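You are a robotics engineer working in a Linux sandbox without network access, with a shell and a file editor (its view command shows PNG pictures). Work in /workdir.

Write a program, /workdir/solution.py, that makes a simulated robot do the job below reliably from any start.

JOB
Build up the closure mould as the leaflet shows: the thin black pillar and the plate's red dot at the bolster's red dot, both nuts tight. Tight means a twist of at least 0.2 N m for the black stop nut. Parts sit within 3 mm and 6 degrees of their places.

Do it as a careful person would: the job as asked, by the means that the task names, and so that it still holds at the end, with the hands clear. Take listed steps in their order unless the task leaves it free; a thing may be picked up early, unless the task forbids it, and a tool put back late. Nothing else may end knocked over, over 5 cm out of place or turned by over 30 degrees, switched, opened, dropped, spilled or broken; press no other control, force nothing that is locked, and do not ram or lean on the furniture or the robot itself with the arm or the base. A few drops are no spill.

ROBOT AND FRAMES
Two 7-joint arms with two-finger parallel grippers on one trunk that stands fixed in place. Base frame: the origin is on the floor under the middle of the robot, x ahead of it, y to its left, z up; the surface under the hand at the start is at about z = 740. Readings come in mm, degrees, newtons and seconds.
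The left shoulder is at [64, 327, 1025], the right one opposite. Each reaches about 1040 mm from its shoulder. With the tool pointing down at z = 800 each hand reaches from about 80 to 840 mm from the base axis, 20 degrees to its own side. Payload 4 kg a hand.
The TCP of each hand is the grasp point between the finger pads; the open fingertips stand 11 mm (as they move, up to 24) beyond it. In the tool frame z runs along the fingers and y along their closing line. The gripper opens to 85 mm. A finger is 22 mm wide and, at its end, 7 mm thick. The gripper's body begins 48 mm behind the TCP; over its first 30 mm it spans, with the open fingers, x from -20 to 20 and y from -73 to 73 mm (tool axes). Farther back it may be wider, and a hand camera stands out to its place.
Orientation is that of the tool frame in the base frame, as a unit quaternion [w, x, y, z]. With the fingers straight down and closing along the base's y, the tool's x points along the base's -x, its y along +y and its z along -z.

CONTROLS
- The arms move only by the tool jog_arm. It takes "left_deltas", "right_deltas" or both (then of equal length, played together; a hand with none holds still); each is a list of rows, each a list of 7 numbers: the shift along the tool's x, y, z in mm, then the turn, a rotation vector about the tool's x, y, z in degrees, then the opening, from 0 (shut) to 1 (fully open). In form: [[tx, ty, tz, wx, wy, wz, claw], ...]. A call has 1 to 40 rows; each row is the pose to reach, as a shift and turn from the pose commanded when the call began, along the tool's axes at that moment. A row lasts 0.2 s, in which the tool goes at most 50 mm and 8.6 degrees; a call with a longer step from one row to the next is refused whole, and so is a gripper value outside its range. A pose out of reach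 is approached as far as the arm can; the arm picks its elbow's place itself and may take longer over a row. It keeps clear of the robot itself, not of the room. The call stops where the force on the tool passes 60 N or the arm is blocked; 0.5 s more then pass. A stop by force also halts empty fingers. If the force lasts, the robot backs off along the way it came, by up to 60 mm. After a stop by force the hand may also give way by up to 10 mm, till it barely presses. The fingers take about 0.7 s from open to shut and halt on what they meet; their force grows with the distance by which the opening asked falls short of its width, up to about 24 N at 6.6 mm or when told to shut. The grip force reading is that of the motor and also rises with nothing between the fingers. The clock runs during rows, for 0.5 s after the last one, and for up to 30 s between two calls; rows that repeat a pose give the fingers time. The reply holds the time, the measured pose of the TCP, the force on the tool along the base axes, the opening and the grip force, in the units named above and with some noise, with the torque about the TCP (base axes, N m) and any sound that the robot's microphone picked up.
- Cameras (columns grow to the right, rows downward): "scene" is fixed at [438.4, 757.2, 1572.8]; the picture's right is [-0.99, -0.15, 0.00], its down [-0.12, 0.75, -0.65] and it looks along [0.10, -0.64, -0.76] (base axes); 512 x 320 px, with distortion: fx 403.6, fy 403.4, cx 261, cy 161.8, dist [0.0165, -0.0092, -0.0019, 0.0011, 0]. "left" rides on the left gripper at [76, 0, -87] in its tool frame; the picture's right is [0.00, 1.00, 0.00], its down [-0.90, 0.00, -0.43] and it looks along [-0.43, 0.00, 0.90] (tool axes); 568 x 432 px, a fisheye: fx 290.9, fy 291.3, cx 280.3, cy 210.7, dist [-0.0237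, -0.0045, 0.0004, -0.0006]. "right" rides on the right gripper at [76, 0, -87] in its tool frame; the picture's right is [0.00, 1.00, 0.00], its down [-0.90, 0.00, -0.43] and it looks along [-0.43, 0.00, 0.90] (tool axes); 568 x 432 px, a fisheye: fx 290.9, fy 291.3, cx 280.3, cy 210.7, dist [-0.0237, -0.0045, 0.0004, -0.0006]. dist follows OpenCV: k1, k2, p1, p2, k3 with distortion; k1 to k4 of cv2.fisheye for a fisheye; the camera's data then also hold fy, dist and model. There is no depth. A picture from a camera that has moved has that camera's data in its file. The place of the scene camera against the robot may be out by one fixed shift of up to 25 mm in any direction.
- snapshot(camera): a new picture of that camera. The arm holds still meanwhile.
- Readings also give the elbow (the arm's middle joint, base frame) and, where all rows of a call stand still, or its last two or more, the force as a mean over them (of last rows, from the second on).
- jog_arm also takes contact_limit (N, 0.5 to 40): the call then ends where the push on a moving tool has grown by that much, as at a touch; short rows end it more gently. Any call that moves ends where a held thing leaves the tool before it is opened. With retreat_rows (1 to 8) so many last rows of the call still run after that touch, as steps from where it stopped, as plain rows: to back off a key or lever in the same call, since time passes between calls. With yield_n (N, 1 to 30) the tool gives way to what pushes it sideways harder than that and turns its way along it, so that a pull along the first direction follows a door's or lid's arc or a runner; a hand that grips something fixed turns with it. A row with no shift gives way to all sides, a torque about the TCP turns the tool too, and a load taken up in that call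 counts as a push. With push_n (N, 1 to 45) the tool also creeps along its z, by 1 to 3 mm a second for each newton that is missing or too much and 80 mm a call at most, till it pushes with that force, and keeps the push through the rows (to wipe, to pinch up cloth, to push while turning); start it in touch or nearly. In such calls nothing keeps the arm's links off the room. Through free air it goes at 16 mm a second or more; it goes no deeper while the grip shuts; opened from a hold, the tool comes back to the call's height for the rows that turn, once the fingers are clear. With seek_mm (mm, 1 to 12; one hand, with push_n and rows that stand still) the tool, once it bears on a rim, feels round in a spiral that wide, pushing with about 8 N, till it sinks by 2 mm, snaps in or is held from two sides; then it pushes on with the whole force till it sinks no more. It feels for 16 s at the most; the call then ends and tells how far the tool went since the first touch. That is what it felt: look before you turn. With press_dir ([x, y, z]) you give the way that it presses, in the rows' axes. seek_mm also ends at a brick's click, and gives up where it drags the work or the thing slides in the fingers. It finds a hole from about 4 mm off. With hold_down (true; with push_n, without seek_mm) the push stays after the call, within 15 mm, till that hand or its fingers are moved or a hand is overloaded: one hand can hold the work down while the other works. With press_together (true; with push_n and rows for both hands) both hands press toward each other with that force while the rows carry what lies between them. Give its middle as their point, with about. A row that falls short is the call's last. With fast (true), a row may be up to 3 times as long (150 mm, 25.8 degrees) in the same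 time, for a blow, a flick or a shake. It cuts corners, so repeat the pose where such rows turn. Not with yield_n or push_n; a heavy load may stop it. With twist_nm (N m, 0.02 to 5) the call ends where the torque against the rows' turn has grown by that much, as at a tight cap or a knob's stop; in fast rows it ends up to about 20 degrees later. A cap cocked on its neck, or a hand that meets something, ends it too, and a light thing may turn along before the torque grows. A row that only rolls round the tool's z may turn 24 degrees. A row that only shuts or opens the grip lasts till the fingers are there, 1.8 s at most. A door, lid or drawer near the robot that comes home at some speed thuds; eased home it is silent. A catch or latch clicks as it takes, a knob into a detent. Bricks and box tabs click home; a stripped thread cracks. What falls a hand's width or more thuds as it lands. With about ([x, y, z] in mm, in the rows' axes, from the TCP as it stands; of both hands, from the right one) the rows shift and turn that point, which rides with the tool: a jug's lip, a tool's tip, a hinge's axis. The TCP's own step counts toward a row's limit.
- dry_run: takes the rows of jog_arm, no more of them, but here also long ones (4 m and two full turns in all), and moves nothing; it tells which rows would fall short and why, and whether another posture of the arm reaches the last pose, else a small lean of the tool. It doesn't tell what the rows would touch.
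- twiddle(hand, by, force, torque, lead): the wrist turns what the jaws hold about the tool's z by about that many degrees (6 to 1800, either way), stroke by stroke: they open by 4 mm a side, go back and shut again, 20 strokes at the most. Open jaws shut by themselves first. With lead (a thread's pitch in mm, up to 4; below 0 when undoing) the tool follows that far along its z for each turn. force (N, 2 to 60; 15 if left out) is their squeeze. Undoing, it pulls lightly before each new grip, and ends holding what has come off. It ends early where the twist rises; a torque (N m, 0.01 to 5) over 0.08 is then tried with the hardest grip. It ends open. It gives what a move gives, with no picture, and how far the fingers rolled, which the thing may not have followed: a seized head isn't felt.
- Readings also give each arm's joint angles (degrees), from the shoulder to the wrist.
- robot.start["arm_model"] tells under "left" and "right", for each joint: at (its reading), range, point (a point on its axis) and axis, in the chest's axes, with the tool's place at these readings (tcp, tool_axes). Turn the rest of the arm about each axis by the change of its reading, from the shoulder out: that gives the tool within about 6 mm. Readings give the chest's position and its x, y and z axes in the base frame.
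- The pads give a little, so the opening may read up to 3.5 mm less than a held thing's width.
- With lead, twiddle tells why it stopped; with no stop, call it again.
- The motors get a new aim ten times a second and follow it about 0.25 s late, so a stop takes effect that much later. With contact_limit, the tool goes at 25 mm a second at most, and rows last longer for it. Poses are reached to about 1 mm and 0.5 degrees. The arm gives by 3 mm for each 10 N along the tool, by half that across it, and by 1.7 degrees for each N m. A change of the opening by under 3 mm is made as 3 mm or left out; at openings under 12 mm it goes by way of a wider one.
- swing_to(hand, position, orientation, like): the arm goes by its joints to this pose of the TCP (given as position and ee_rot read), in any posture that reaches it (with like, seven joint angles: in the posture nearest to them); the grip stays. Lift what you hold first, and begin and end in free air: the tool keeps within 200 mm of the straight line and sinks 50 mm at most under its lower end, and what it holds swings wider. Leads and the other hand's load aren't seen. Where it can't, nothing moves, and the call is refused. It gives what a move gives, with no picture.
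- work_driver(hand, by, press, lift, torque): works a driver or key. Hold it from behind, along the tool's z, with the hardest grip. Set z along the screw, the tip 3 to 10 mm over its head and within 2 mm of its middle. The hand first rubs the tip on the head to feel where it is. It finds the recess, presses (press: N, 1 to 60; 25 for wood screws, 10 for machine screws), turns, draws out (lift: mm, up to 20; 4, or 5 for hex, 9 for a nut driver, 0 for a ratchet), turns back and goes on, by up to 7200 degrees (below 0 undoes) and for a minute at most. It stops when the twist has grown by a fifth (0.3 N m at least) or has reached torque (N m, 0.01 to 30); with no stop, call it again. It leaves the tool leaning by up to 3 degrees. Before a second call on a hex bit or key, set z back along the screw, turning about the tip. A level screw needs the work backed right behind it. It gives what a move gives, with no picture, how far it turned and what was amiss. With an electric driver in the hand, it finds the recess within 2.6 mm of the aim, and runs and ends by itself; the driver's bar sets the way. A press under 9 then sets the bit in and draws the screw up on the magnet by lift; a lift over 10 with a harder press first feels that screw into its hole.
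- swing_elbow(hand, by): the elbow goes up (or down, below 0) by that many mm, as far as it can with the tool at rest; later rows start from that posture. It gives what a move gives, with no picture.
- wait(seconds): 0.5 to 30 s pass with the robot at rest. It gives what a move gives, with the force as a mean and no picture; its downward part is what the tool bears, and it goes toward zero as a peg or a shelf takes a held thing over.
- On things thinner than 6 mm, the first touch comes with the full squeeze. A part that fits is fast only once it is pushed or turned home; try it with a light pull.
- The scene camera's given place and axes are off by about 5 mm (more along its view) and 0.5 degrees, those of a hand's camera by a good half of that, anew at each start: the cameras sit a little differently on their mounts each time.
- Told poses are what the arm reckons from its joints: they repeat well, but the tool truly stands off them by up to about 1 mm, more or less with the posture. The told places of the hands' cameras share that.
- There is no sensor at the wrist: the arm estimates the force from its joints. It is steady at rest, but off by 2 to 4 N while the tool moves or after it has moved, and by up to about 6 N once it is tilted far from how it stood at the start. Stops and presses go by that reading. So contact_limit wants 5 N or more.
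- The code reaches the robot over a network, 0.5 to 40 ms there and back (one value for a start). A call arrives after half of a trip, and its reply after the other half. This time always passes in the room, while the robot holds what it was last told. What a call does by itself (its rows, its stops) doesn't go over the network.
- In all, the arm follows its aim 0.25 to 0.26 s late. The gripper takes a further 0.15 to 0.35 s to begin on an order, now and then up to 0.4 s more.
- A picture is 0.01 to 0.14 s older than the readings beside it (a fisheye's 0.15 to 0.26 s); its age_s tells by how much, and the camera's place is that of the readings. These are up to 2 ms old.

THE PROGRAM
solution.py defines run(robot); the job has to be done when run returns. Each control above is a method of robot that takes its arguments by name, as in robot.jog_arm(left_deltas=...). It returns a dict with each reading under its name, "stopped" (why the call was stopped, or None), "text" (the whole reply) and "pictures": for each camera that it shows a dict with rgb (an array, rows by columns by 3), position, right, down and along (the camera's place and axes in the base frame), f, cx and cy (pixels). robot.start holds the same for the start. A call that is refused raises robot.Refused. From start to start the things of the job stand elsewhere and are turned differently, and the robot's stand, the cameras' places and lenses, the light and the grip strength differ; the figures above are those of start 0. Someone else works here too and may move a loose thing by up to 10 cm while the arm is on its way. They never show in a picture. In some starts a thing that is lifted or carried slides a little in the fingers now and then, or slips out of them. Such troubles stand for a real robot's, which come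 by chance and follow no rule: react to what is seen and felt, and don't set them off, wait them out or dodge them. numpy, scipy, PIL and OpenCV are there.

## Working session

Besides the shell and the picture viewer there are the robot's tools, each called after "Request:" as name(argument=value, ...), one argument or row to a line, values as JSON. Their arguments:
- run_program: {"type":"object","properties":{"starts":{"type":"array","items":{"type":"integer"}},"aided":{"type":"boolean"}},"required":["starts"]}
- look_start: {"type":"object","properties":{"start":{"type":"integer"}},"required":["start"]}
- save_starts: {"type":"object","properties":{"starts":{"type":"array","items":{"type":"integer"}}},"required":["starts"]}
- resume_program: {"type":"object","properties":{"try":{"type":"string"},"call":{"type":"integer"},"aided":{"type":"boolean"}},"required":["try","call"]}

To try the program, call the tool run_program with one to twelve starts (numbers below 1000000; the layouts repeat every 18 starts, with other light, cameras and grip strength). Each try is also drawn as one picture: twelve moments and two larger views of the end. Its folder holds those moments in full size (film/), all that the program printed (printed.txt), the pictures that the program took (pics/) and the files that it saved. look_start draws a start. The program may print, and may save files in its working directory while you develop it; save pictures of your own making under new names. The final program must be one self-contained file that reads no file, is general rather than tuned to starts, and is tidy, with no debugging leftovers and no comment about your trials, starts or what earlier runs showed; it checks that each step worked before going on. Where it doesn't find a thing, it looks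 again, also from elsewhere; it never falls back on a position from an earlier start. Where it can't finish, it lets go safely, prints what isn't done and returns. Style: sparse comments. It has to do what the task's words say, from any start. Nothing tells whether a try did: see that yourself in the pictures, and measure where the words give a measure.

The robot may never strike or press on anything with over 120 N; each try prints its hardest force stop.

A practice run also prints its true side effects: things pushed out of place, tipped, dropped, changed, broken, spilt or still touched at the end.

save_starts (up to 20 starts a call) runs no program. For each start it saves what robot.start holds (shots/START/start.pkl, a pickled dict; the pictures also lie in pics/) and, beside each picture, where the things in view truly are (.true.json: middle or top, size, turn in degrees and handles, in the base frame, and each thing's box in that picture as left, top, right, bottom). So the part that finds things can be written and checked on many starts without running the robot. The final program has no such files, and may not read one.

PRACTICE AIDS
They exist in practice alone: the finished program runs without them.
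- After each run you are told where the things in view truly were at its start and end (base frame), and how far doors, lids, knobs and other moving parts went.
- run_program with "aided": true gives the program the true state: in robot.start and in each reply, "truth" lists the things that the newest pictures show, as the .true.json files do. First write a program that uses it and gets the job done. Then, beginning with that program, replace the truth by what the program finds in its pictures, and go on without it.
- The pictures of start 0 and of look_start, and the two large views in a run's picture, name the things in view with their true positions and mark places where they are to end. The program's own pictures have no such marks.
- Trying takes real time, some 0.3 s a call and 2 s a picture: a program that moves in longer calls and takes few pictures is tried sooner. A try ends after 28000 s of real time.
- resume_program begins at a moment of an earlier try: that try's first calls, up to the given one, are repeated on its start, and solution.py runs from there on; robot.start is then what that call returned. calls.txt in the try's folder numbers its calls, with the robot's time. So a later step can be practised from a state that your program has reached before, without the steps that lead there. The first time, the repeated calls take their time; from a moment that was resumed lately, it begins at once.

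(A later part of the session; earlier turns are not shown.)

```bash
cd /workdir/dev; cat p2b_hunt.py p3_arm.py p4_plan.py
```

```text
# ---------------------------------------------------------------- finding fallen parts

COLOURS = {'core': 'steel', 'pillar': 'steel', 'thin pillar': 'dark', 'spring': 'blue', 'ring': 'gold', 'nut': 'dark'}
LYING = {'core': 93, 'pillar': 90, 'thin pillar': 90, 'spring': 90, 'ring': 90, 'nut': 90}
HOLES = {'bolster': [oblong(x, y, DECK - 16, 14, 14) for x, y in POCKETS] + [circle(x, y, DECK - 25, 7) for x, y in BORES],
         'rack': [circle(x, 0, 6, 7) for x in SLOTS]}
RIM, FACE = 32, 12


@functools.lru_cache(maxsize=None)
def outlines(kind):
    """Points either side of a part's outline and of its near end's rim, seen from every sixth degree off its axis."""
    found = []
    for tilt in range(0, 181, 6):
        part, mask = Thing(kind, [0, 0, 0], turn([0, tilt, 0])), np.zeros((400, 400), np.uint8)
        part.p = -part.middle
        for hull in part.hulls():
            cv2.fillConvexPoly(mask, cv2.convexHull(np.rint(4 * hull[:, :2] + 200).astype(np.int32)), 1)
        line = (cv2.findContours(mask, cv2.RETR_EXTERNAL, cv2.CHAIN_APPROX_NONE)[0][0][:, 0] - 200) / 4
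        k = np.arange(RIM) * len(line) // RIM
        out = 2.3 * unit(line[(k + 8) % len(line)] - line[k - 8])[:, ::-1] * [-1, 1]
        rays = np.dstack([np.repeat((line[k] - out / 3)[:, None], 100, 1), np.tile(np.arange(50, -50, -1), (RIM, 1))])
        depth = 50 - np.maximum(part.distance(rays), 0).argmin(1)
        end, z = (part.solids[-1], part.height) if tilt < 90 else (part.solids[0], 0)
        found.append(np.vstack([pts for sign in (-1, 1) for pts in (
            np.column_stack([line[k] + sign * out, depth]), part.place(circle(0, 0, z, end.a + 2.3 * sign, FACE)[:, :3]))]))
    return np.array(found, np.float32)


class Relief:
    """The heights at which a falling part meets the bench or these things."""

    def __init__(self, things):
        self.z = np.full((1500, 1500), TABLE, np.float32)
        for thing in sorted(things, key=lambda t: t.kind != 'bolster'):
            for hull in thing.hulls() if thing.kind != 'leaflet' else []:
                under = cv2.fillConvexPoly(np.zeros(self.z.shape, np.uint8), cv2.convexHull(self.cells(hull)), 1) > 0
                self.z[under] = np.maximum(self.z[under], hull[:, 2].max())
            for hole in HOLES.get(thing.kind, []):
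                rim = thing.place(hole[:, :3])
                cv2.fillConvexPoly(self.z, cv2.convexHull(self.cells(rim)), rim[0, 2])
        self.low, self.high = cv2.erode(self.z, np.ones((3, 3))), cv2.dilate(self.z, np.ones((3, 3)))

    @staticmethod
    def cells(pts):
        return np.clip(np.rint(pts[..., :2] / 2 + 750), 0, 1499).astype(np.int32)

    def settle(self, part, middles, axes):
        """Lets these poses down onto the relief; returns their middles and whether they would stay so."""
        spots = [(z - part.height / 2, s.a * share) for s in part.solids
                 for z, share in itertools.product(np.linspace(s.z0, s.z1, int((s.z1 - s.z0) / 12) + 2), (1, -0.6))]
        along, radius = np.array(spots).T
        under = along[:, None] * axes[:, None] + radius[:, None] * unit(axes * axes[:, 2:] - UP)[:, None]
        x, y = np.moveaxis(self.cells(middles[:, None] + under), -1, 0)
        low, high = self.low[y, x] - under[..., 2], self.high[y, x] - under[..., 2]
        z = np.clip(middles[:, 2], low.max(1) - 1, np.minimum(high.max(1), low.max(1) + 20) + 1)
        borne = high > z[:, None] - 5
        stays = borne[:, along > -8].any(1) & borne[:, along < 8].any(1) | (abs(axes[:, 2]) > 0.99)
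        return np.column_stack([middles[:, :2], z]), stays


def grain(rgb):
    """The direction of the edges at each pixel, as cosine and sine of twice their normal's angle."""
    r, g, b = np.moveaxis(np.log(cv2.GaussianBlur(rgb, (0, 0), 0.9) + 20), -1, 0)
    dy, dx = np.gradient(np.dstack([g, 2 * (r - g), 2 * (b - g)]), axis=(0, 1))
    double = np.dstack([(dx * dx - dy * dy).sum(2), (2 * dx * dy).sum(2)])
    return double / ((dx * dx + dy * dy).sum(2, keepdims=True) + 0.035 ** 2)


def distinct(pool, count):
    """The best rows (middle, axis, merit), leaving out near repeats."""
    pool, kept = pool[np.argsort(-pool[:, 6])[:8000]], []
    while len(pool) and len(kept) < count:
        kept.append(pool[0])
        pool = pool[(np.linalg.norm(pool[:, :3] - pool[0, :3], axis=1) > 9) | (pool[:, 3:6] @ pool[0, 3:6] < 0.9)]
    return np.array(kept).reshape(-1, 7)


class Hunt:
    """Searches pictures for a round part in any pose in which it can rest."""

    def __init__(self, views, kind, known):
        self.views, self.part, self.known, self.relief = views, Thing(kind, [0, 0, 0]), known, Relief(known)
        steel = COLOURS[kind] == 'steel'
        # Weights of edge direction, contrast, colour inside, colour outside and share in sight; then of the end's rim.
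        self.weights = np.array([1.2, 0.7, 0.3, -0.2, 0.35, 1.7, 1.15] if steel else [0.5, 0.3, 1, -1, -0.4, 0.3, 0])
        self.least = 0.62 if steel else 0.42
        self.shades, self.cues = [], []
        for view in views:
            depth = view.depths(known)
            new = (cv2.morphologyEx(depth, cv2.MORPH_GRADIENT, np.ones((5, 5))) < 16).astype(np.float32)
            for thing in (t for t in known if t.kind in MARKS or t.kind == 'core'):
                for u, v in view.project(thing.edges(view.p, known)[0]).astype(int):
                    cv2.circle(new, (u, v), 3, 0, -1)
            bare = cv2.erode(depth, np.ones((5, 5))) > 5000
            depth *= cv2.erode(view.depths([t for t in known if t.kind in ('leaflet', 'stand')]), np.ones((7, 7))) > 5000
            colour = view.maps[COLOURS[kind]]
            if steel:
                colour = np.where(bare, np.maximum(colour, 0.7 * view.maps['dark']), 0.5 * colour)
            edges = cv2.GaussianBlur(grain(view.rgb) * new[..., None], (0, 0), 1.2)
            self.shades.append(np.dstack([np.log(cv2.GaussianBlur(view.rgb, (0, 0), 1.0) + 20), colour]))
            self.cues.append(np.dstack([depth * view.open, new, edges]))

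    def seeds(self, pts):
        """Those points which show the part's colour wherever they are in sight."""
        hits, sights = np.zeros(len(pts)), np.zeros(len(pts))
        for view, cues in zip(self.views, self.cues):
            u, v = np.clip(np.rint(view.project(pts)), 0, np.array(view.open.shape[::-1]) - 1).astype(int).T
            seen = cues[v, u, 0] > np.linalg.norm(pts - view.p, axis=1) + 8
            hits, sights = hits + seen * cv2.dilate(view.maps[COLOURS[self.part.kind]], np.ones((3, 3)))[v, u], sights + seen
            keep = sights - hits < 0.3 * len(self.views) + 0.5
            pts, hits, sights = pts[keep], hits[keep], sights[keep]
        return pts[(sights >= 2) & (hits > 0.7 * sights)]

    def merit(self, middles, axes):
        """How well the outlines of these poses show in the pictures."""
        total, sights = np.zeros(len(middles)), np.zeros(len(middles))
        for view, shades, cues in zip(self.views, self.shades, self.cues):
            uv = view.project(middles)
            shown = np.flatnonzero((abs(uv - view.c) < view.c).all(1))
            if len(shown) == 0:
                continue
            c, axis, uv = middles[shown], axes[shown], uv[shown]
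            far = np.linalg.norm(view.p - c, axis=1, keepdims=True).astype(np.float32)
            back = (view.p - c) / far
            cos = np.clip((axis * back).sum(1), -1, 1)
            side = unit(np.cross(back, axis))
            scale = np.stack([view.project(c + d) - uv for d in (np.cross(side, back), side)], 1).astype(np.float32)
            pts = outlines(self.part.kind)[np.rint(np.degrees(np.arccos(cos)) / 6).astype(int)]
            q = uv[:, None].astype(np.float32) + pts[..., :2] @ scale * (far / (far - pts[..., 2]))[..., None]
            inner, outer = np.split(cv2.remap(shades, q, None, cv2.INTER_LINEAR), 2, axis=1)
            a, b = np.split(q, 2, axis=1)
            depth, new, even, odd = np.moveaxis(cv2.remap(cues, (a + b) / 2, None, cv2.INTER_NEAREST), -1, 0)
            seen = (depth > far - pts[:, :RIM + FACE, 2] - 4).astype(np.float32)
            seen[:, RIM:] *= cos[:, None] ** 2
            x, y = np.moveaxis(b - a, -1, 0)
            along = (even * (x * x - y * y) + odd * 2 * x * y) / (x * x + y * y + 1e-3)
            step = inner[..., :3] - outer[..., :3]
            contrast = abs(step[..., 1]) + 3 * (abs(step[..., 0] - step[..., 1]) + abs(step[..., 2] - step[..., 1]))
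            contrast = (contrast / (contrast + 0.25) - 0.3) * new
            terms = [(t * seen)[:, :RIM].sum(1) for t in (along, contrast, inner[..., 3] - 0.5, outer[..., 3] - 0.5, 1)]
            terms += [(t * seen)[:, RIM:].sum(1) for t in (along, contrast)]
            weight = (300 / far[:, 0]) ** 2
            total[shown] += weight * (self.weights @ terms) / RIM
            sights[shown] += weight * (0.5 + 0.5 * seen[:, :RIM].mean(1))
        return total / (sights + 1)

    def rated(self, middles, axes):
        middles, stays = self.relief.settle(self.part, middles, axes)
        return np.column_stack([middles[stays], axes[stays], self.merit(middles[stays], axes[stays])])

    def polished(self, row):
        R = rz(heading(row[3:6])) @ turn([0, angle(row[3:6], UP), 0])
        square, lean = self.part.kind == 'core', 100 / self.part.size
        fits = []
        for spin in (0, 30, 60) if square else (0,):
            part = self.part.moved(row[:3] - self.part.height / 2 * row[3:6], R @ rz(spin))
            part.score = row[6]
            fits.append(fit(part, self.views, [2, 2, 3, lean, lean, 10 * square], (part.middle, part.R), self.known)[0])
        return max(fits, key=lambda t: t.share)

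    def among(self, pts):
        """The likely poses near these points, best first."""
        seeds, rng, part, n = self.seeds(pts), np.random.default_rng(0), self.part, 20000
        if len(seeds) == 0:
            return []
        squash = np.array([[1, 1, 0.05], [1, 1, 0.05], [1, 1, 1], [1, 1, 0.5], [0.002, 0.002, 1]])[np.arange(n) % 5]
        pool = []
        for _ in range(int(np.clip(len(seeds) / 500, 2, 16))):
            middles = seeds[rng.integers(len(seeds), size=n)] + rng.normal(0, 8 if part.height < 30 else 3, (n, 3))
            pool.append(self.rated(middles * [1, 1, 0], unit(rng.normal(size=(n, 3)) * squash)))
        pool = np.vstack(pool)
        for size, kept in ((1.0, 160), (0.7, 80), (0.5, 50), (0.3, 30), (0.2, 20)):
            pool = np.repeat(distinct(pool, kept), 100, 0)
            noise = size * rng.normal(size=(len(pool), 7)) * (np.arange(len(pool)) % 100 > 0)[:, None]
            pool = self.rated(pool[:, :3] + 3 * noise[:, :3] + 0.12 * part.height * noise[:, 6:] * pool[:, 3:6],
                              unit(pool[:, 3:6] + 5 / part.size * noise[:, 3:6] * (np.arange(len(pool)) % 2)[:, None]))
        found = [self.polished(row) for row in distinct(pool, 10) if row[6] > 0.7 * self.least]
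        found.sort(key=lambda t: -t.score - t.share)
        log('  hunt', part.kind, len(seeds), *['%.2f+%.2f(%.0f,%.0f,%.0f t%.0f)' % (t.score, t.share, *t.middle, t.tilt) for t in found[:6]])
        return found


# ---------------------------------------------------------------- the arms

class Astray(Exception):
    """Something is not as it was thought to be, and the spot has to be looked at."""

    def __init__(self, what, spot, yaw=0.0):
        super().__init__(what)
        self.spot, self.yaw = np.array(spot), yaw


class Stuck(Exception):
    """The job cannot go on."""


def tip_length(width):
    """How far the fingertips stand beyond the TCP."""
    return np.sqrt(57.15 ** 2 - (width / 2 - 5.5) ** 2) - 32.8


@functools.lru_cache(maxsize=None)
def hand_balls(width):
    """The hand as balls (x, y, z, radius) in the tool frame."""
    w, t = width / 2, tip_length(width)
    elbow = (56 + 0.22 * w, -63 - 0.5 * w)
    bars = [((w + 3.5, t - 3.5), (w + 3.5, t - 35), 11, 3.5),
            ((w + 10.5, t - 9), (w + 10.5, t - 37), 10, 3.5),
            ((w + 7, t - 44), (w + 25, t - 49), 14, 7),
            ((w + 7, t - 48), (13, -75), 19.5, 7),
            ((w + 25, t - 49), elbow, 15, 7),
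            ((0, -62), (14, -62), 20, 14),
            ((0, -85), (30, -80), 20, 14),
            ((0, -125), (0, -330), 0, 42)]
    balls = [(79, 0, -95, 22), (-48, 0, -90, 17), (-48, 0, -106, 17),
             (56, -26, -152, 24), (56, 0, -152, 24), (56, 26, -152, 24)]
    balls += [(x, y, t - 1, 1) for x in (-10, 10) for y in (w + 1, w + 6, -w - 1, -w - 6)]
    for a, b, half, r in bars:
        for y, z in np.linspace(a, b, int(apart(a, b) / (1.6 * r)) + 2):
            for x in np.linspace(r - half, half - r, int(half / r) + 1) if half else [0]:
                balls += [(x, y, z, r), (x, -y, z, r)] if y else [(x, y, z, r)]
    return np.array(balls, float)


def carried(balls, p, R):
    return np.column_stack([p + balls[:, :3] @ R.T, balls[:, 3]])


class Arm:
    def __init__(self, robot, name):
        self.robot, self.name = robot, name
        self.side = 1 if name == 'left' else -1
        model, start = robot.start['arm_model'][name], robot.start
        points = np.array(model['point'])
        self.shoulder = np.array(start['chest position']) + at(points[0], points[1][2])
        self.upper = np.linalg.norm(points[3] - points[1])
        self.fore = np.linalg.norm(points[5] - points[3])
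        self.hand = np.linalg.norm(np.array(model['tcp']) - points[5])
        self.swing_sign = np.sign(model['axis'][0][2])
        self.roll_sign = -np.sign(np.dot(model['axis'][6], model['tool_axes'][2]))
        self.mount, self.mat = np.zeros(6), View(start['pictures'][name]).mat
        self.opening = 85.0
        self.held, self.gripped = None, 0.0
        self.read(start)

    def read(self, reply):
        self.p = np.array(reply[self.name + '_position'], float)
        self.R = Rotation.from_quat(np.roll(reply[self.name + '_ee_rot'], -1)).as_matrix()
        self.width = float(reply[self.name + '_width'])
        self.force = np.array(reply[self.name + '_ft_force'], float)
        self.joints = np.array(reply[self.name + '_joint angles'], float)
        self.stopped = reply.get('stopped')
        self.aim = self.p, self.R
        self.reply = reply  # dev
        return reply

    def take(self, held):
        self.held, self.gripped = held, min(self.width, PARTS[held.kind].width)

    def load(self):
        """The held thing in the base frame."""
        return self.held.out_of(self.p, self.R)

    def body(self):
        """Hand and load as balls in the tool frame."""
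        if self.held is None:
            return hand_balls(round(min(max(self.width, self.opening), 85)))
        pts = np.vstack(self.held.hulls())
        return np.vstack([hand_balls(round(self.width)), np.column_stack([pts, np.ones(len(pts))])])

    def snap(self):
        view = View(self.robot.snapshot(camera=self.name)['pictures'][self.name], self.mat)
        view.cover(carried(hand_balls(round(min(self.width, 85))), self.p, self.R))
        view.arm = self
        dev_picture(self)  # dev
        return view.shifted(self.mount)

    def bearing(self, p, R):
        return heading(p - self.hand * R[:, 2] - self.shoulder)

    def strain(self, p, R):
        """Zero for an easy pose, one at the limit of reach or of a joint."""
        line = p - self.hand * R[:, 2] - self.shoulder
        d = np.linalg.norm(line)
        reach = (d - (self.upper + self.fore - 60)) / 48
        if d > self.upper + self.fore - 2 or d < 280:
            return max(reach, 2.0)
        along = (d * d + self.upper ** 2 - self.fore ** 2) / (2 * d)
        line = line / d
        elbow = line * along + unit(UP - line * line[2]) * np.sqrt(self.upper ** 2 - along ** 2)
        out = unit(at(line, 0))
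        slope = np.degrees(np.arcsin(elbow @ out / self.upper))
        fore = unit(line * d - elbow)
        bend = np.degrees(np.arccos(np.clip(fore @ R[:, 2], -1, 1)))
        hinge = unit(np.cross(fore, R[:, 2]))
        twist = np.degrees(np.arccos(np.clip(hinge @ [-out[1], out[0], 0], -1, 1)))
        roll = np.degrees(np.arccos(np.clip(-hinge @ R[:, 1], -1, 1)))
        return max(0.0, reach, (24 - slope) / 14, (40 - bend) / 20, (bend - 95) / 17, (twist - 60) / 45, (roll - 100) / 55)

    def jog(self, poses, **options):
        """Plays (position, axes) rows, given in the base frame."""
        claw = float(np.clip(self.opening / 85, 0, 1))
        for first in range(0, len(poses), 40):
            chunk, (p, R) = poses[first:first + 40], self.aim
            rows = [[*map(float, R.T @ (q - p)), *map(float, turn_of(R.T @ S)), claw] for q, S in chunk]
            self.read(self.robot.jog_arm(**{self.name + '_deltas': rows}, **options))
            p, R = chunk[-1]
            dev_move(self, p, R, len(chunk), options)  # dev
            stopped = self.stopped
            self.check_grip()
            if stopped:
                return False
            if 'push_n' not in options and self.near(p, R, 2.5):
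                # Rows count from the commanded pose, of which the reading is only a rough sign.
                self.aim = p + 0.3 * (self.p - p), turn(0.3 * turn_of(self.R @ R.T)) @ R
        return True

    def check_grip(self):
        if self.held and 'left the tool' in (self.stopped or ''):
            self.read(self.robot.wait(seconds=0.8))
        if self.held and self.width < self.gripped - 6:
            load, self.held = self.load(), None
            log('DROPPED', load.kind, load.middle)
            self.rise(50, step=12.0)
            raise Astray('the %s slipped out of the fingers' % load.kind, load.middle, load.yaw)

    def near(self, p, R, within):
        return np.linalg.norm(self.p - p) < within and np.linalg.norm(turn_of(self.R.T @ R)) < within * 0.7

    def rows(self, goals, step):
        """Straight rows through the goals, turning the way that keeps the last joint off its stops."""
        poses, (p, R) = [], self.aim
        az, tilt = split(R)
        roll = self.roll_sign * self.joints[6]
        roll += wrap(az - self.bearing(p, R) - roll)
        for q, S in goals:
            new_az, new_tilt = split(S)
            new_roll = wrap(new_az - self.bearing(q, S))
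            swing = wrap(self.bearing(q, S) - self.bearing(p, R)) + new_roll - roll
            if abs(wrap(swing)) < 20:
                new_roll, swing = new_roll + wrap(swing) - swing, wrap(swing)
            n = int(max(np.linalg.norm(q - p) / step, np.hypot(swing, np.linalg.norm(new_tilt - tilt)) / 7.5)) + 1
            for s in np.arange(1, n + 1) / n:
                poses.append((p + s * (q - p), rz(az + s * swing) @ turn(tilt + s * (new_tilt - tilt)) @ FLIP))
            p, R, az, tilt, roll = q, S, new_az, new_tilt, new_roll
        return poses

    def go(self, *goals, step=20.0, rest=1, **options):
        poses = self.rows(goals, step)
        return self.jog(poses + poses[-1:] * rest, **options)

    def settle(self, p, R, step=10.0):
        for _ in range(3):
            if not self.go((p, R), step=step) or self.near(p, R, 1.0):
                break

    def grip(self, opening):
        self.opening = opening
        self.jog([self.aim] * 2)

    def rise(self, by, **options):
        return self.go((self.aim[0] + by * UP, self.aim[1]), **options)

    def unfold(self, p, R):
        """Goes to a pose in the plain elbow-up posture."""
        like = [float(self.swing_sign * self.bearing(p, R)), 30.0, 0.0, 80.0, 0.0, 60.0, 0.0]
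        quat = np.roll(Rotation.from_matrix(R).as_quat(), 1)
        try:
            self.read(self.robot.swing_to(hand=self.name, position=p.tolist(), orientation=quat.tolist(), like=like))
        except self.robot.Refused:
            log('swing refused')
            self.go((p, R), step=40.0)


# ---------------------------------------------------------------- planning

# Width between the pads, height of the fingertips, depth of the hold behind them, highest holds (standing, lying),
# length of the way into the part's place, and the push that it gets there.
Part = collections.namedtuple('Part', 'width tip hold highest entry push')
PARTS = {'core': Part(22, 44, 12, (62, 42), 16, 18),
         'pillar': Part(16, 58, 11, (75, 50), 26, 14),
         'thin pillar': Part(14, 58, 11, (75, 50), 26, 14),
         'spring': Part(25.5, 7, 8, (17,), 58, 9),
         'plate': Part(19.6, 22, 11, (35,), 33, 14),
         'ring': Part(35, 9.3, 4, (14,), 30, 9),
         'nut': Part(27.6, 20, 4, (25,), 9, 6)}
SYMMETRY = {'core': 90, 'plate': 360}
REVERSIBLE = ('pillar', 'thin pillar', 'spring')

# The leaflet's order: part, places on the bolster, height over its deck. The first bore is at the red dot.
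STEPS = [('core', POCKETS, -16), ('pillar', BORES[1:], -25.5), ('thin pillar', BORES[:1], -25.5), ('spring', BORES, 0),
         ('plate', [(0, 0)], 24.7), ('ring', POCKETS, 26.7), ('nut', STUDS, 34.7)]

# How far the hand may lean against the part's axis.
STEEP = [0, 5, -5, 12, -12, 24, -24]
SLANTED = [36, -36, 45, -45, 54, -54]
CROSSWISE = [sign * lean for lean in (66, 78, 90, 102, 114, 126, 135, 144) for sign in (1, -1)]

# held is the part in the tool frame. Awkward holds have a swing, by which the shutting fingers turn the part.
Hold = collections.namedtuple('Hold', 'cost arm part held opening swing', defaults=(None, None))
Move = collections.namedtuple('Move', Hold._fields + ('goal',))
Push = collections.namedtuple('Push', 'cost arm part start axes shift')


def hand_for(held, goal):
    """The tool pose that brings a held thing to goal."""
    R = goal.R @ held.R.T
    return goal.p - R @ held.p, R


def gaps(balls, things):
    found = [(balls[:, 2] - balls[:, 3]).min() - TABLE]
    for thing in things:
        near = balls[np.linalg.norm(balls[:, :3] - thing.middle, axis=1) - balls[:, 3] < thing.size + 30]
        if len(near):
            found.append((thing.distance(near[:, :3]) - near[:, 3]).min())
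    return np.array(found)


def hand_gaps(opening, p, R, things):
    return gaps(carried(hand_balls(opening), p, R), things)


def pose_cost(arm, p, R, opening, things, headroom):
    if R[2, 2] > -0.48 or abs(R[2, 1]) > 0.14:
        return np.inf
    strain = max(arm.strain(p, R), arm.strain(p + headroom * UP, R))
    if strain > 1:
        return np.inf
    room = hand_gaps(opening, p, R, things)
    if room.min() < 0.5:
        return np.inf
    roll = wrap(split(R)[0] - arm.bearing(p, R))
    return strain ** 2 + 2 * (np.maximum(1 - room / 10, 0) ** 2).sum() + 4 * (1 + R[2, 2]) + (roll / 200) ** 2


def grasp(part, spin, lean, highest):
    spec, R = PARTS[part.kind], part.R @ tool(spin, lean)
    if part.tilt > 150:
        # The lower corner of the fingertips goes beside the axis, at the end that is down.
        end = part.place([0, 0, part.height - 2.5]) + 11 * np.sign(R[2, 0]) * R[:, 0]
    else:
        height = spec.tip + spec.hold * np.cos(np.radians(lean)) + 11 * abs(np.sin(np.radians(lean)))
        point = part.place([0, 0, min(height, highest) if part.upright else highest])
        floor = max(TABLE, point[2] - spec.width / 2) if abs(part.R[2, 2]) < 0.5 else TABLE
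        end = point + spec.hold * R[:, 2]
        end[2] = max(end[2], floor + 2.5 + 11 * abs(R[2, 0]))
    return end - tip_length(spec.width) * R[:, 2], R


def holds(arms, part, things, leans, failed=(), heights=None, step=15):
    """The ways to take hold of a part, easiest first."""
    spec, period = PARTS[part.kind], SYMMETRY.get(part.kind, 15)
    ends = [part, part.flipped()] if part.kind in REVERSIBLE else [part]
    heights = heights or (spec.highest[:1] if part.upright else spec.highest[::-1])
    found = {}
    for end, lean, highest, spin in itertools.product(ends, leans, heights, range(0, 360, step)):
        if abs(end.R[2] @ rz(spin)[:, 1]) > 0.14:
            continue
        p, R = grasp(end, spin, lean, highest)
        extra = part.upright * abs(lean) / 24 + 1.5 * heights.index(highest)
        extra += 3 * sum(np.linalg.norm(p - q) < 10 and angle(R[:, 0], S[:, 0]) < 25 for q, S in failed)
        for arm in arms:
            cost, key = pose_cost(arm, p, R, spec.width + 12, things, 90) + extra, (arm, end, lean, highest, spin % period)
            if cost < (found[key].cost if key in found else np.inf):
                found[key] = Hold(cost, arm, end, end.into(p, R), spec.width + 12)
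    return sorted(found.values(), key=lambda hold: hold.cost)


def fits_in(part, things):
    return min(thing.distance(part.skin()).min() for thing in things) > -1.5


def awkward_holds(arms, part, things, failed=()):
    """Holds on a lying part off its middle, askew or by its ends, for where the plain ones have no room."""
    found, spare = [], part.height / 2 - 8
    for skew, off in itertools.product((0, 20, -20, 40, -40, 56, -56, 75, -75, 90), {0, 8, -8, spare, -spare}):
        swing = skew if abs(skew) < 60 else skew - 90 * np.sign(skew)
        if abs(off) > 8 and skew or not all(fits_in(part.swung(share * swing), things) for share in (0.5, 1)):
            continue
        for hold in holds(arms, part.swung(skew), things, SLANTED + CROSSWISE, failed, [part.height / 2 + off]):
            p, R = hand_for(hold.held, hold.part)
            opening = next((o for o in range(25, 86, 6) if hand_gaps(o, p, R, [part])[1] > 3.5), None)
            if opening and hand_gaps(opening, p, R, things).min() > 0.5:
                cost = hold.cost + abs(swing) / 20 + abs(skew) / 60 + abs(off) / 8
                found.append(Hold(cost, hold.arm, part, part.swung(swing).into(p, R), opening, swing))
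    return sorted(found, key=lambda hold: hold.cost)[:12]


def pushes(arms, part, things):
    """The ways to push a part along with the side of the shut fingers, easiest first."""
    skin, found = part.skin(), []
    for az, aside in itertools.product(heading(part.R[:, 2]) + np.arange(0, 360, 15), (0, 7, -7, 14, -14)):
        way, across, _ = rz(az).T
        behind = skin[abs((skin - part.middle) @ across - aside) < 14]
        back = ((part.middle - behind) @ way).max() + 19
        foot = at(part.middle + aside * across - back * way, behind[:, 2].min() + 2.5)
        extra = abs(aside) / 7 + 2 * np.linalg.norm(np.cross(part.R[:, 2], way)) * (abs(part.R[2, 2]) < 0.5)
        hands = [(arm, tool(az + side, lean)) for arm in arms for side in (90, -90) for lean in STEEP + SLANTED]
        hands = [(0, arm, foot + 11 * abs(R[2, 0]) * UP - tip_length(0) * R[:, 2], R) for arm, R in hands]
        for length in range(0, 131, 13):
            end = part.moved(part.p + max(length - 6, 0) * way, part.R)
            if not hands or not fits_in(end, things):
                break
            hands = [(max(cost, pose_cost(arm, p + length * way, R, 0, things, 80)), arm, p, R) for cost, arm, p, R in hands]
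            hands = sorted((hand for hand in hands if hand[0] < np.inf), key=lambda hand: hand[0])[:6]
            if hands and length > 30:
                cost, arm, p, R = hands[0]
                found.append(Push(cost + extra + length / 40, arm, end, p, R, length * way))
    return sorted(found, key=lambda push: push.cost)


def plan(options, goal, things):
    """The easiest move that takes a part to goal in one of these holds, or None."""
    best, headroom = None, 45 if goal.kind == 'nut' else 100
    for hold in options:
        if best and hold.cost > best.cost:
            break
        for spin in range(0, 360, SYMMETRY.get(goal.kind, 15)):
            end = goal.moved(goal.p, goal.R @ rz(spin))
            cost = hold.cost + pose_cost(hold.arm, *hand_for(hold.held, end), PARTS[goal.kind].width + 8, things, headroom)
            if cost < (best.cost if best else np.inf):
                best = Move(cost, *hold[1:], end)
    return best
```

```bash
cd /workdir/dev; cat p5_look.py
```

```text
# ---------------------------------------------------------------- the workplace

def without(things, thing, within=1.0):
    return [t for t in things if t.kind != thing.kind or np.linalg.norm(t.middle - thing.middle) > within]


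def nearest(views, thing, count=3):
    showing = [v for v in views if v.sample(v.open, thing.middle[None, None])[0, 0] > 0.5]
    return sorted(showing or views, key=lambda v: apart(v.p, thing.middle))[:count]


def refine(thing, views, others, slack=4.0):
    """Fits a thing that rests on something; sets sure if the pictures bear it out."""
    spin = {'plate': 2, 'rack': 2, 'bolster': 2, 'core': 6}.get(thing.kind, 0 if abs(thing.R[2, 2]) > 0.99 else 6)
    lean = 0.5 * ('pillar' in thing.kind)
    # The highlight on lying steel is a stronger edge than its sides, which only the colour shows.
    glaring = COLOURS.get(thing.kind) == 'steel' and not thing.upright and thing.middle[2] < TABLE + 18
    views = [view.tinted() if glaring else view for view in nearest(views, thing)]
    seen = fit(thing, views, [slack, slack, 0.3, lean, lean, spin], others=others)[0]
    seen.sure = seen.share > (0.2 if glaring else 0.31)
    return seen


def evident(part, views):
    """Whether a fitted part is really there: steel by its edges alone, a painted part by its colour too."""
    colour, top = COLOURS.get(part.kind, 'steel'), part.solids[-1]
    if colour == 'steel':
        return part.share > 0.44
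    pts = part.place(circle(0, 0, top.z1 - 1, top.a - 2)[None, :, :3])
    return part.share > 0.33 and max(view.sample(view.maps[colour], pts).mean() for view in views) > 0.25


class Workplace:
    """What is known of the bench, and the ways to get about over it and to look at it."""

    def __init__(self, robot):
        self.arms = [Arm(robot, 'left'), Arm(robot, 'right')]
        self.facing, self.bench = find_bench([View(pic) for pic in robot.start['pictures'].values()])
        self.mould = self.leaflet = self.rack = self.busy = None
        self.loose, self.doubted, self.sightings = [], [], {}
        self.open = [Thing(kind, [*xy, DECK + z]) for kind, places, z in STEPS for xy in places]

    def things(self, but=None):
        fixed = self.mould.pieces() if self.mould else []
        if self.leaflet:
            fixed += [self.leaflet, Thing('stand', at(self.leaflet.p, TABLE), rz(self.leaflet.yaw + 90))]
        fixed += [self.rack] if self.rack else []
        return without(fixed + self.loose, but) if but else fixed + self.loose

    def due(self):
        """The open places of the present step, in the mould's frame."""
        return [place for place in self.open if place.kind == self.open[0].kind]

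    def missing(self, kind):
        return sum(t.kind == kind for t in self.open) - sum(t.kind == kind for t in self.loose)

    def build_in(self, place):
        self.open.remove(place)
        self.mould.built.append(place)
        log('BUILT', place.kind, place.p)

    # ------------------------------------------------------------ getting about

    def parking(self, arm):
        az = arm.side * 55 + 0.5 * self.facing
        return at(arm.shoulder, 1080) + 430 * rz(az)[:, 0], tool(az)

    def route(self, arm, p, R, margin):
        """Rows up, across and down that keep hand and load clear of everything."""
        body, things = arm.body(), self.things()
        step = 40.0 if arm.held is None else 30.0
        best = np.inf, None
        for rise, bulge in sorted(itertools.product((0, 25, 50, 80, 120, 170, 240), (0, -70, 70, -150, 150)),
                                  key=lambda c: c[0] + abs(c[1])):
            z = min(arm.p[2], p[2]) + rise + margin
            legs = [(at(arm.p, max(z, arm.p[2])), arm.R), (at(p, max(z, p[2])), R)]
            climb = len(arm.rows(legs[:1], step)) - 1
            if bulge:
                across = arm.rows(legs, step)[climb:]
                q, S = across[len(across) // 2]
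                legs.insert(1, (q + bulge * unit(at(q - arm.shoulder, 0)), S))
            across = arm.rows(legs, step)[climb:]
            strain = max(arm.strain(q, S) for q, S in across)
            room = min(gaps(carried(body, q, S), things).min() for q, S in across)
            fault = max(strain - 1.05, 0) + max(22 - room, 0) / 8
            if fault < best[0] - 0.02:
                best = fault, legs
                note = rise, bulge, strain, room  # dev
            if fault == 0:
                break
        log('  route', np.array(note))
        rows = arm.rows(best[1] + [(p, R)], step)
        return rows + rows[-1:] * 2

    def travel(self, arm, p, R):
        if self.busy not in (None, arm):
            self.travel(self.busy, *self.parking(self.busy))
        self.busy = arm
        for margin in (0, 50, 100):
            arm.jog(self.route(arm, p, R, margin))
            if arm.near(p, R, 7):
                return
            log('  off the route', arm.stopped)
            arm.go((at(arm.p, max(arm.p[2], 1000)), arm.R))
            arm.unfold(*self.parking(arm))
        raise Astray('the %s arm does not get to its place' % arm.name, p)

    # ------------------------------------------------------------ taking pictures

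    def view_pose(self, spot, eye):
        """An arm and a pose that bring its camera near to eye, with spot in sight."""
        options, things = [], self.things()
        for arm, lean, aside in itertools.product(self.arms, (40, 25, 12, 0), (0, 40, -40, 80, -80)):
            R, out = tool(self.facing + aside, lean), unit(at(eye - arm.shoulder, 0))
            for shift in (0, -40, 40, -80, 80, -130, 130, -200, -300):
                p = eye + shift * out - R @ CAMERA_AT
                if arm.strain(p, R) < 0.75 and hand_gaps(85, p, R, things).min() > 30:
                    off = angle(spot - eye - shift * out, R @ SIGHT)
                    cost = abs(shift) / 50 + off / 30 + abs(aside) / 100 + lean / 100 + apart(spot, arm.shoulder) / 150
                    options.append((cost, arm, p, R))
                    break
        return min(options, key=lambda o: o[0], default=[None] * 4)[1:]

    def pictures_from(self, poses):
        views = []
        for arm in sorted(self.arms, key=lambda a: a is not self.busy):
            mine = [(p, R) for owner, p, R in poses if owner is arm]
            while mine:
                mine.sort(key=lambda pose: apart(pose[0], arm.p))
                arm.opening = 85.0
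                with contextlib.suppress(Astray):
                    self.travel(arm, *mine.pop(0))
                    views.append(arm.snap())
        return views

    def sweep(self, offset):
        near, _, right, left = self.bench
        sides = np.linspace(max(right + 150, -520), min(left - 150, 520), 5) + offset
        spots = [rz(self.facing) @ [near + x + offset, y, TABLE] for x in (40, 290) for y in sides]
        return self.pictures_from([self.view_pose(spot, at(spot, 1120)) for spot in spots])

    def look_round(self, spot, first=45):
        eyes = [at(spot, 1070) + 135 * rz(self.facing + first + 90 * k)[:, 0] for k in range(4)]
        return self.pictures_from([self.view_pose(at(spot, 770), eye) for eye in eyes])

    def calibrate(self, arm, thing):
        """Finds the camera's place on the hand from views of one thing with the hand rolled."""
        centre = thing.place([0, 0, thing.solids[0].z1])
        for lean in (0, 10, 20, 30):
            R = tool(heading(centre - arm.shoulder), lean)
            p = centre - (130 + lean) * R[:, 2]
            poses = [(p, R @ rz(roll)) for roll in (-95, 0, 95)]
            if all(arm.strain(q, S) < 0.9 and hand_gaps(85, q, S, self.things()).min() > 20 for q, S in poses):
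                break
        else:
            return thing
        views, seen = self.pictures_from([(arm, *pose) for pose in poses]), thing
        for slack in (5, 2):
            seen, mount = fit(seen, views, [slack, slack, 0.2, 0, 0, slack / 2], mount_slack=[2.2, 2.2, 4, 0.4, 0.4, 0.4])
        log('calibrated', arm.name, thing.kind, mount, seen.p, seen.yaw, seen.share)
        if seen.share < 0.4:
            return thing
        arm.mount = mount
        return seen

    # ------------------------------------------------------------ taking stock

    def find(self, views, look, count=1, least=0.5):
        area = self.bench + [8, -8, 8, -8]
        area[1] = min(area[1], area[0] + 600)
        return search(views, look, area, self.facing, self.things(), count, least)

    def get_bearings(self):
        """Finds bench, bolster and leaflet and calibrates the cameras; returns the pictures of the bench."""
        views = []
        for offset in (0, 70):
            views += self.sweep(offset)
            self.facing, self.bench = find_bench(views)
            if found := self.find(views, 'bolster', least=0.6):
                break
        else:
            raise Stuck('the bolster is not to be found')
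        self.mould = Mould(found[0])
        self.leaflet = next(iter(self.find(views, 'leaflet', least=0.7)), None)
        for arm in sorted(self.arms, key=lambda a: a is not self.busy):
            self.mould = self.calibrate(arm, self.mould)
            if arm.mount.any():
                self.sightings[arm] = self.mould
        if not self.sightings:
            raise Stuck('the bolster does not show clearly from close by')
        views = [view.shifted(view.arm.mount) for view in views]
        if self.leaflet:
            self.leaflet = fit(self.leaflet, views, [8, 8, 0, 0.5, 0.5, 2])[0]
            log('leaflet', self.leaflet.p, self.leaflet.yaw, self.leaflet.share)
        return views

    def admit(self, part):
        """Adds a part to the loose ones, unless its place is taken or has proved empty."""
        taken = min(t.distance(part.middle) for t in self.things()) < 3
        if self.missing(part.kind) and not taken and not self.disproved(part):
            self.loose.append(part)

    def disproved(self, part):
        return len(self.doubted) - len(without(self.doubted, part, 10)) > 1

    def find_plate(self, views):
        for plate in self.find(views, 'plate', least=0.55) if self.missing('plate') else []:
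            plate = refine(plate, views, self.things())
            if plate.sure:
                self.admit(plate)

    def find_pillars(self, views):
        if self.rack is None:
            self.rack = next((refine(t, views, []) for t in self.find(views, 'rack', least=0.55)), None)
        for x in SLOTS if self.rack else []:
            foot = self.rack.place([x, 0, 6])
            pts, close = foot + np.arange(45, 84, 4)[None, :, None] * UP, nearest(views, Thing('pillar', foot))
            dark = np.mean([view.sample(view.maps['dark'], pts).mean() for view in close])
            pillar = refine(Thing('thin pillar' if dark > 0.25 else 'pillar', foot), close, [self.rack], 1.5)
            log('  slot', dark, pillar.share)
            if pillar.sure:
                self.admit(pillar)

    def take_stock(self, views):
        """Finds the parts that stand or lie as they were laid out."""
        self.find_plate(views)
        self.find_pillars(views)
        for kind in ('spring', 'ring', 'core', 'nut'):
            known, look = self.things(), 'lying nut' if kind == 'nut' else kind
            found = [refine(t, views, known) for t in self.find(views, look, self.missing(kind) + 4, 0.4)]
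            found.sort(key=lambda t: -t.score - 0.7 * t.share)
            log('  found', kind, *['%.2f/%.2f(%.0f,%.0f)' % (t.score, t.share, *t.middle[:2]) for t in found])
            for part in found:
                if part.score + 0.7 * part.share > 0.87 and min(t.distance(part.middle) for t in known) > 10:
                    self.admit(part)
        dev_note('stock', *self.things())

    def survey(self):
        views = self.get_bearings()
        for offset in (70, -50, None):
            self.take_stock(views)
            if offset is None or len(self.loose) == len(self.open):
                return
            views += self.sweep(offset)

    # ------------------------------------------------------------ finding what has fallen or been moved

    def seat(self, place, views):
        """The part that shows at an open place, if any, and how high it stands over its seat."""
        mould = fit(self.mould, views, [1, 1, 0.5, 0, 0, 0.3])[0]
        goal = place.out_of(mould.p, mould.R)
        slack = [0.6, 0.6, 3, 0.7, 0.7, 2 * (goal.kind in SYMMETRY)]
        fits = [fit(goal.moved(goal.p + dz * UP, goal.R), views, slack, others=mould.pieces())[0]
                for dz in range(0, PARTS[goal.kind].entry + 1, 7)]
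        part = max(fits, key=lambda t: t.share - 0.08 * (t.p[2] > goal.p[2] + 4))
        log('  seat', goal.kind, place.p, *['%.1f:%.2f' % (t.p[2] - goal.p[2], t.share) for t in fits], evident(part, views), 'true err', dev_true(goal))
        return (part, part.p[2] - goal.p[2]) if evident(part, views) else (None, np.inf)

    def review(self, spot, views):
        """Checks what is believed to be near spot against pictures taken round it."""
        if self.rack and apart(self.rack.p, spot) < 200 and not refine(self.rack, views, self.things(self.rack)).sure:
            old, self.rack = self.rack, None
            self.loose = [t for t in self.loose if old.distance(t.p) > 0]
        checked = [refine(t, views, self.things(t), 2.0) if apart(t.middle, spot) < 200 else t for t in self.loose]
        log('  review', *['%s %.2f' % (t.kind, t.share) for t in checked if t not in self.loose])
        self.loose = [t for t, old in zip(checked, self.loose) if t is old or t.sure and not self.disproved(t)]
        if apart(self.mould.p, spot) < 220:
            for place in self.due():
                part, high = self.seat(place, views) if self.missing(place.kind) else (None, 0)
                if part and high < 3 and part.share > 0.55 and place.kind != 'nut':
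                    self.build_in(place)
                elif part and not self.disproved(part):
                    self.loose = without(self.loose, part, 10) + [part]
        self.find_plate(views)
        if self.rack is None or apart(self.rack.p, spot) < 200:
            self.find_pillars(views)

    def at_rest(self, part, views):
        """A hunted part, in one of its plain poses on the bench if it is near to one."""
        if part.kind in REVERSIBLE and part.tilt > 90:
            part = part.flipped()
        tilt, known = min((0, LYING[part.kind], 180), key=lambda t: abs(t - part.tilt)), self.things()
        rest = pose_on_table(part.kind, *part.middle[:2], heading(part.R[:, 2]) if tilt % 180 else part.yaw, tilt)
        axis = rest.place(np.linspace(2, rest.height - 2, 8)[:, None] * UP)
        if (abs(tilt - part.tilt) < 16 and abs(rest.middle[2] - part.middle[2]) < 6
                and min(t.distance(axis).min() for t in known) > 3):
            return refine(rest, views, known, 2.0)
        return part

    def hunt(self, views, kind, spot=None):
        """Poses in which a part of this kind seems to show, near spot or anywhere on the bench."""
        near, far, right, left = self.bench
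        pts = grid(near, min(far, near + 650), right, left, TABLE, 4).reshape(-1, 3) @ rz(self.facing).T
        if spot is not None:
            pts = pts[np.hypot(*(pts - spot)[:, :2].T) < 280]
        hunt = Hunt(views, kind, self.things())
        found = hunt.among(np.vstack([pts + z * UP for z in range(8, 130, 4)]))
        return [t for t in found if not self.disproved(t) and (spot is None or t.score > hunt.least and t.share > 0.3)]

    def hunt_plate(self, views, spot, yaw):
        """Fits the plate under the spot where it was last, at any height."""
        fits = [fit(Thing('plate', at(spot, z), rz(yaw)), views, [10, 10, 6, 6, 6, 8], others=self.things())[0]
                for z in np.arange(TABLE, TABLE + 120, 10)]
        fits = [fit(t, views, [4, 4, 4, 4, 4, 3], others=self.things())[0] for t in fits]
        log('  plate', *['%.0f:%.2f' % (t.p[2], t.share) for t in fits])
        return [t for t in sorted(fits, key=lambda t: -t.share) if t.share > 0.45]

    def recover(self, spot, yaw=0.0):
        """Looks round a spot, then farther afield, until every part of the present step is known again."""
        kind, spots, offsets = self.open[0].kind, [spot, spot], [0, 70]
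        for looks in range(12):
            if not spots and not offsets:
                return
            if not spots:
                views = self.sweep(offsets.pop(0))
                self.find_plate(views)
                leads = [t.middle for t in self.hunt(views, kind)] if kind != 'plate' else []
                spots = [p for k, p in enumerate(leads) if all(apart(p, q) > 80 for q in leads[:k])][:3] + [self.mould.p]
            spot, leads = spots.pop(0), []
            views = self.look_round(spot, 45 * ((looks + len(self.doubted) + 1) % 2))
            if len(views) < 2:
                continue
            self.review(spot, views)
            for lost in [k for k in PARTS if self.missing(k)]:
                for part in self.hunt_plate(views, spot, yaw)[:1] if lost == 'plate' else self.hunt(views, lost, spot)[:1]:
                    if apart(part.middle, spot) > 130:
                        leads.append(part.middle)
                    else:
                        self.loose.append(part if lost == 'plate' else self.at_rest(part, views))
                        log('  FOUND', lost, self.loose[-1].middle, self.loose[-1].tilt, 'true err', dev_true(self.loose[-1]))
            dev_note('recover', *self.things())
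            if not leads and not self.missing(kind):
                return
            spots = leads + spots
```

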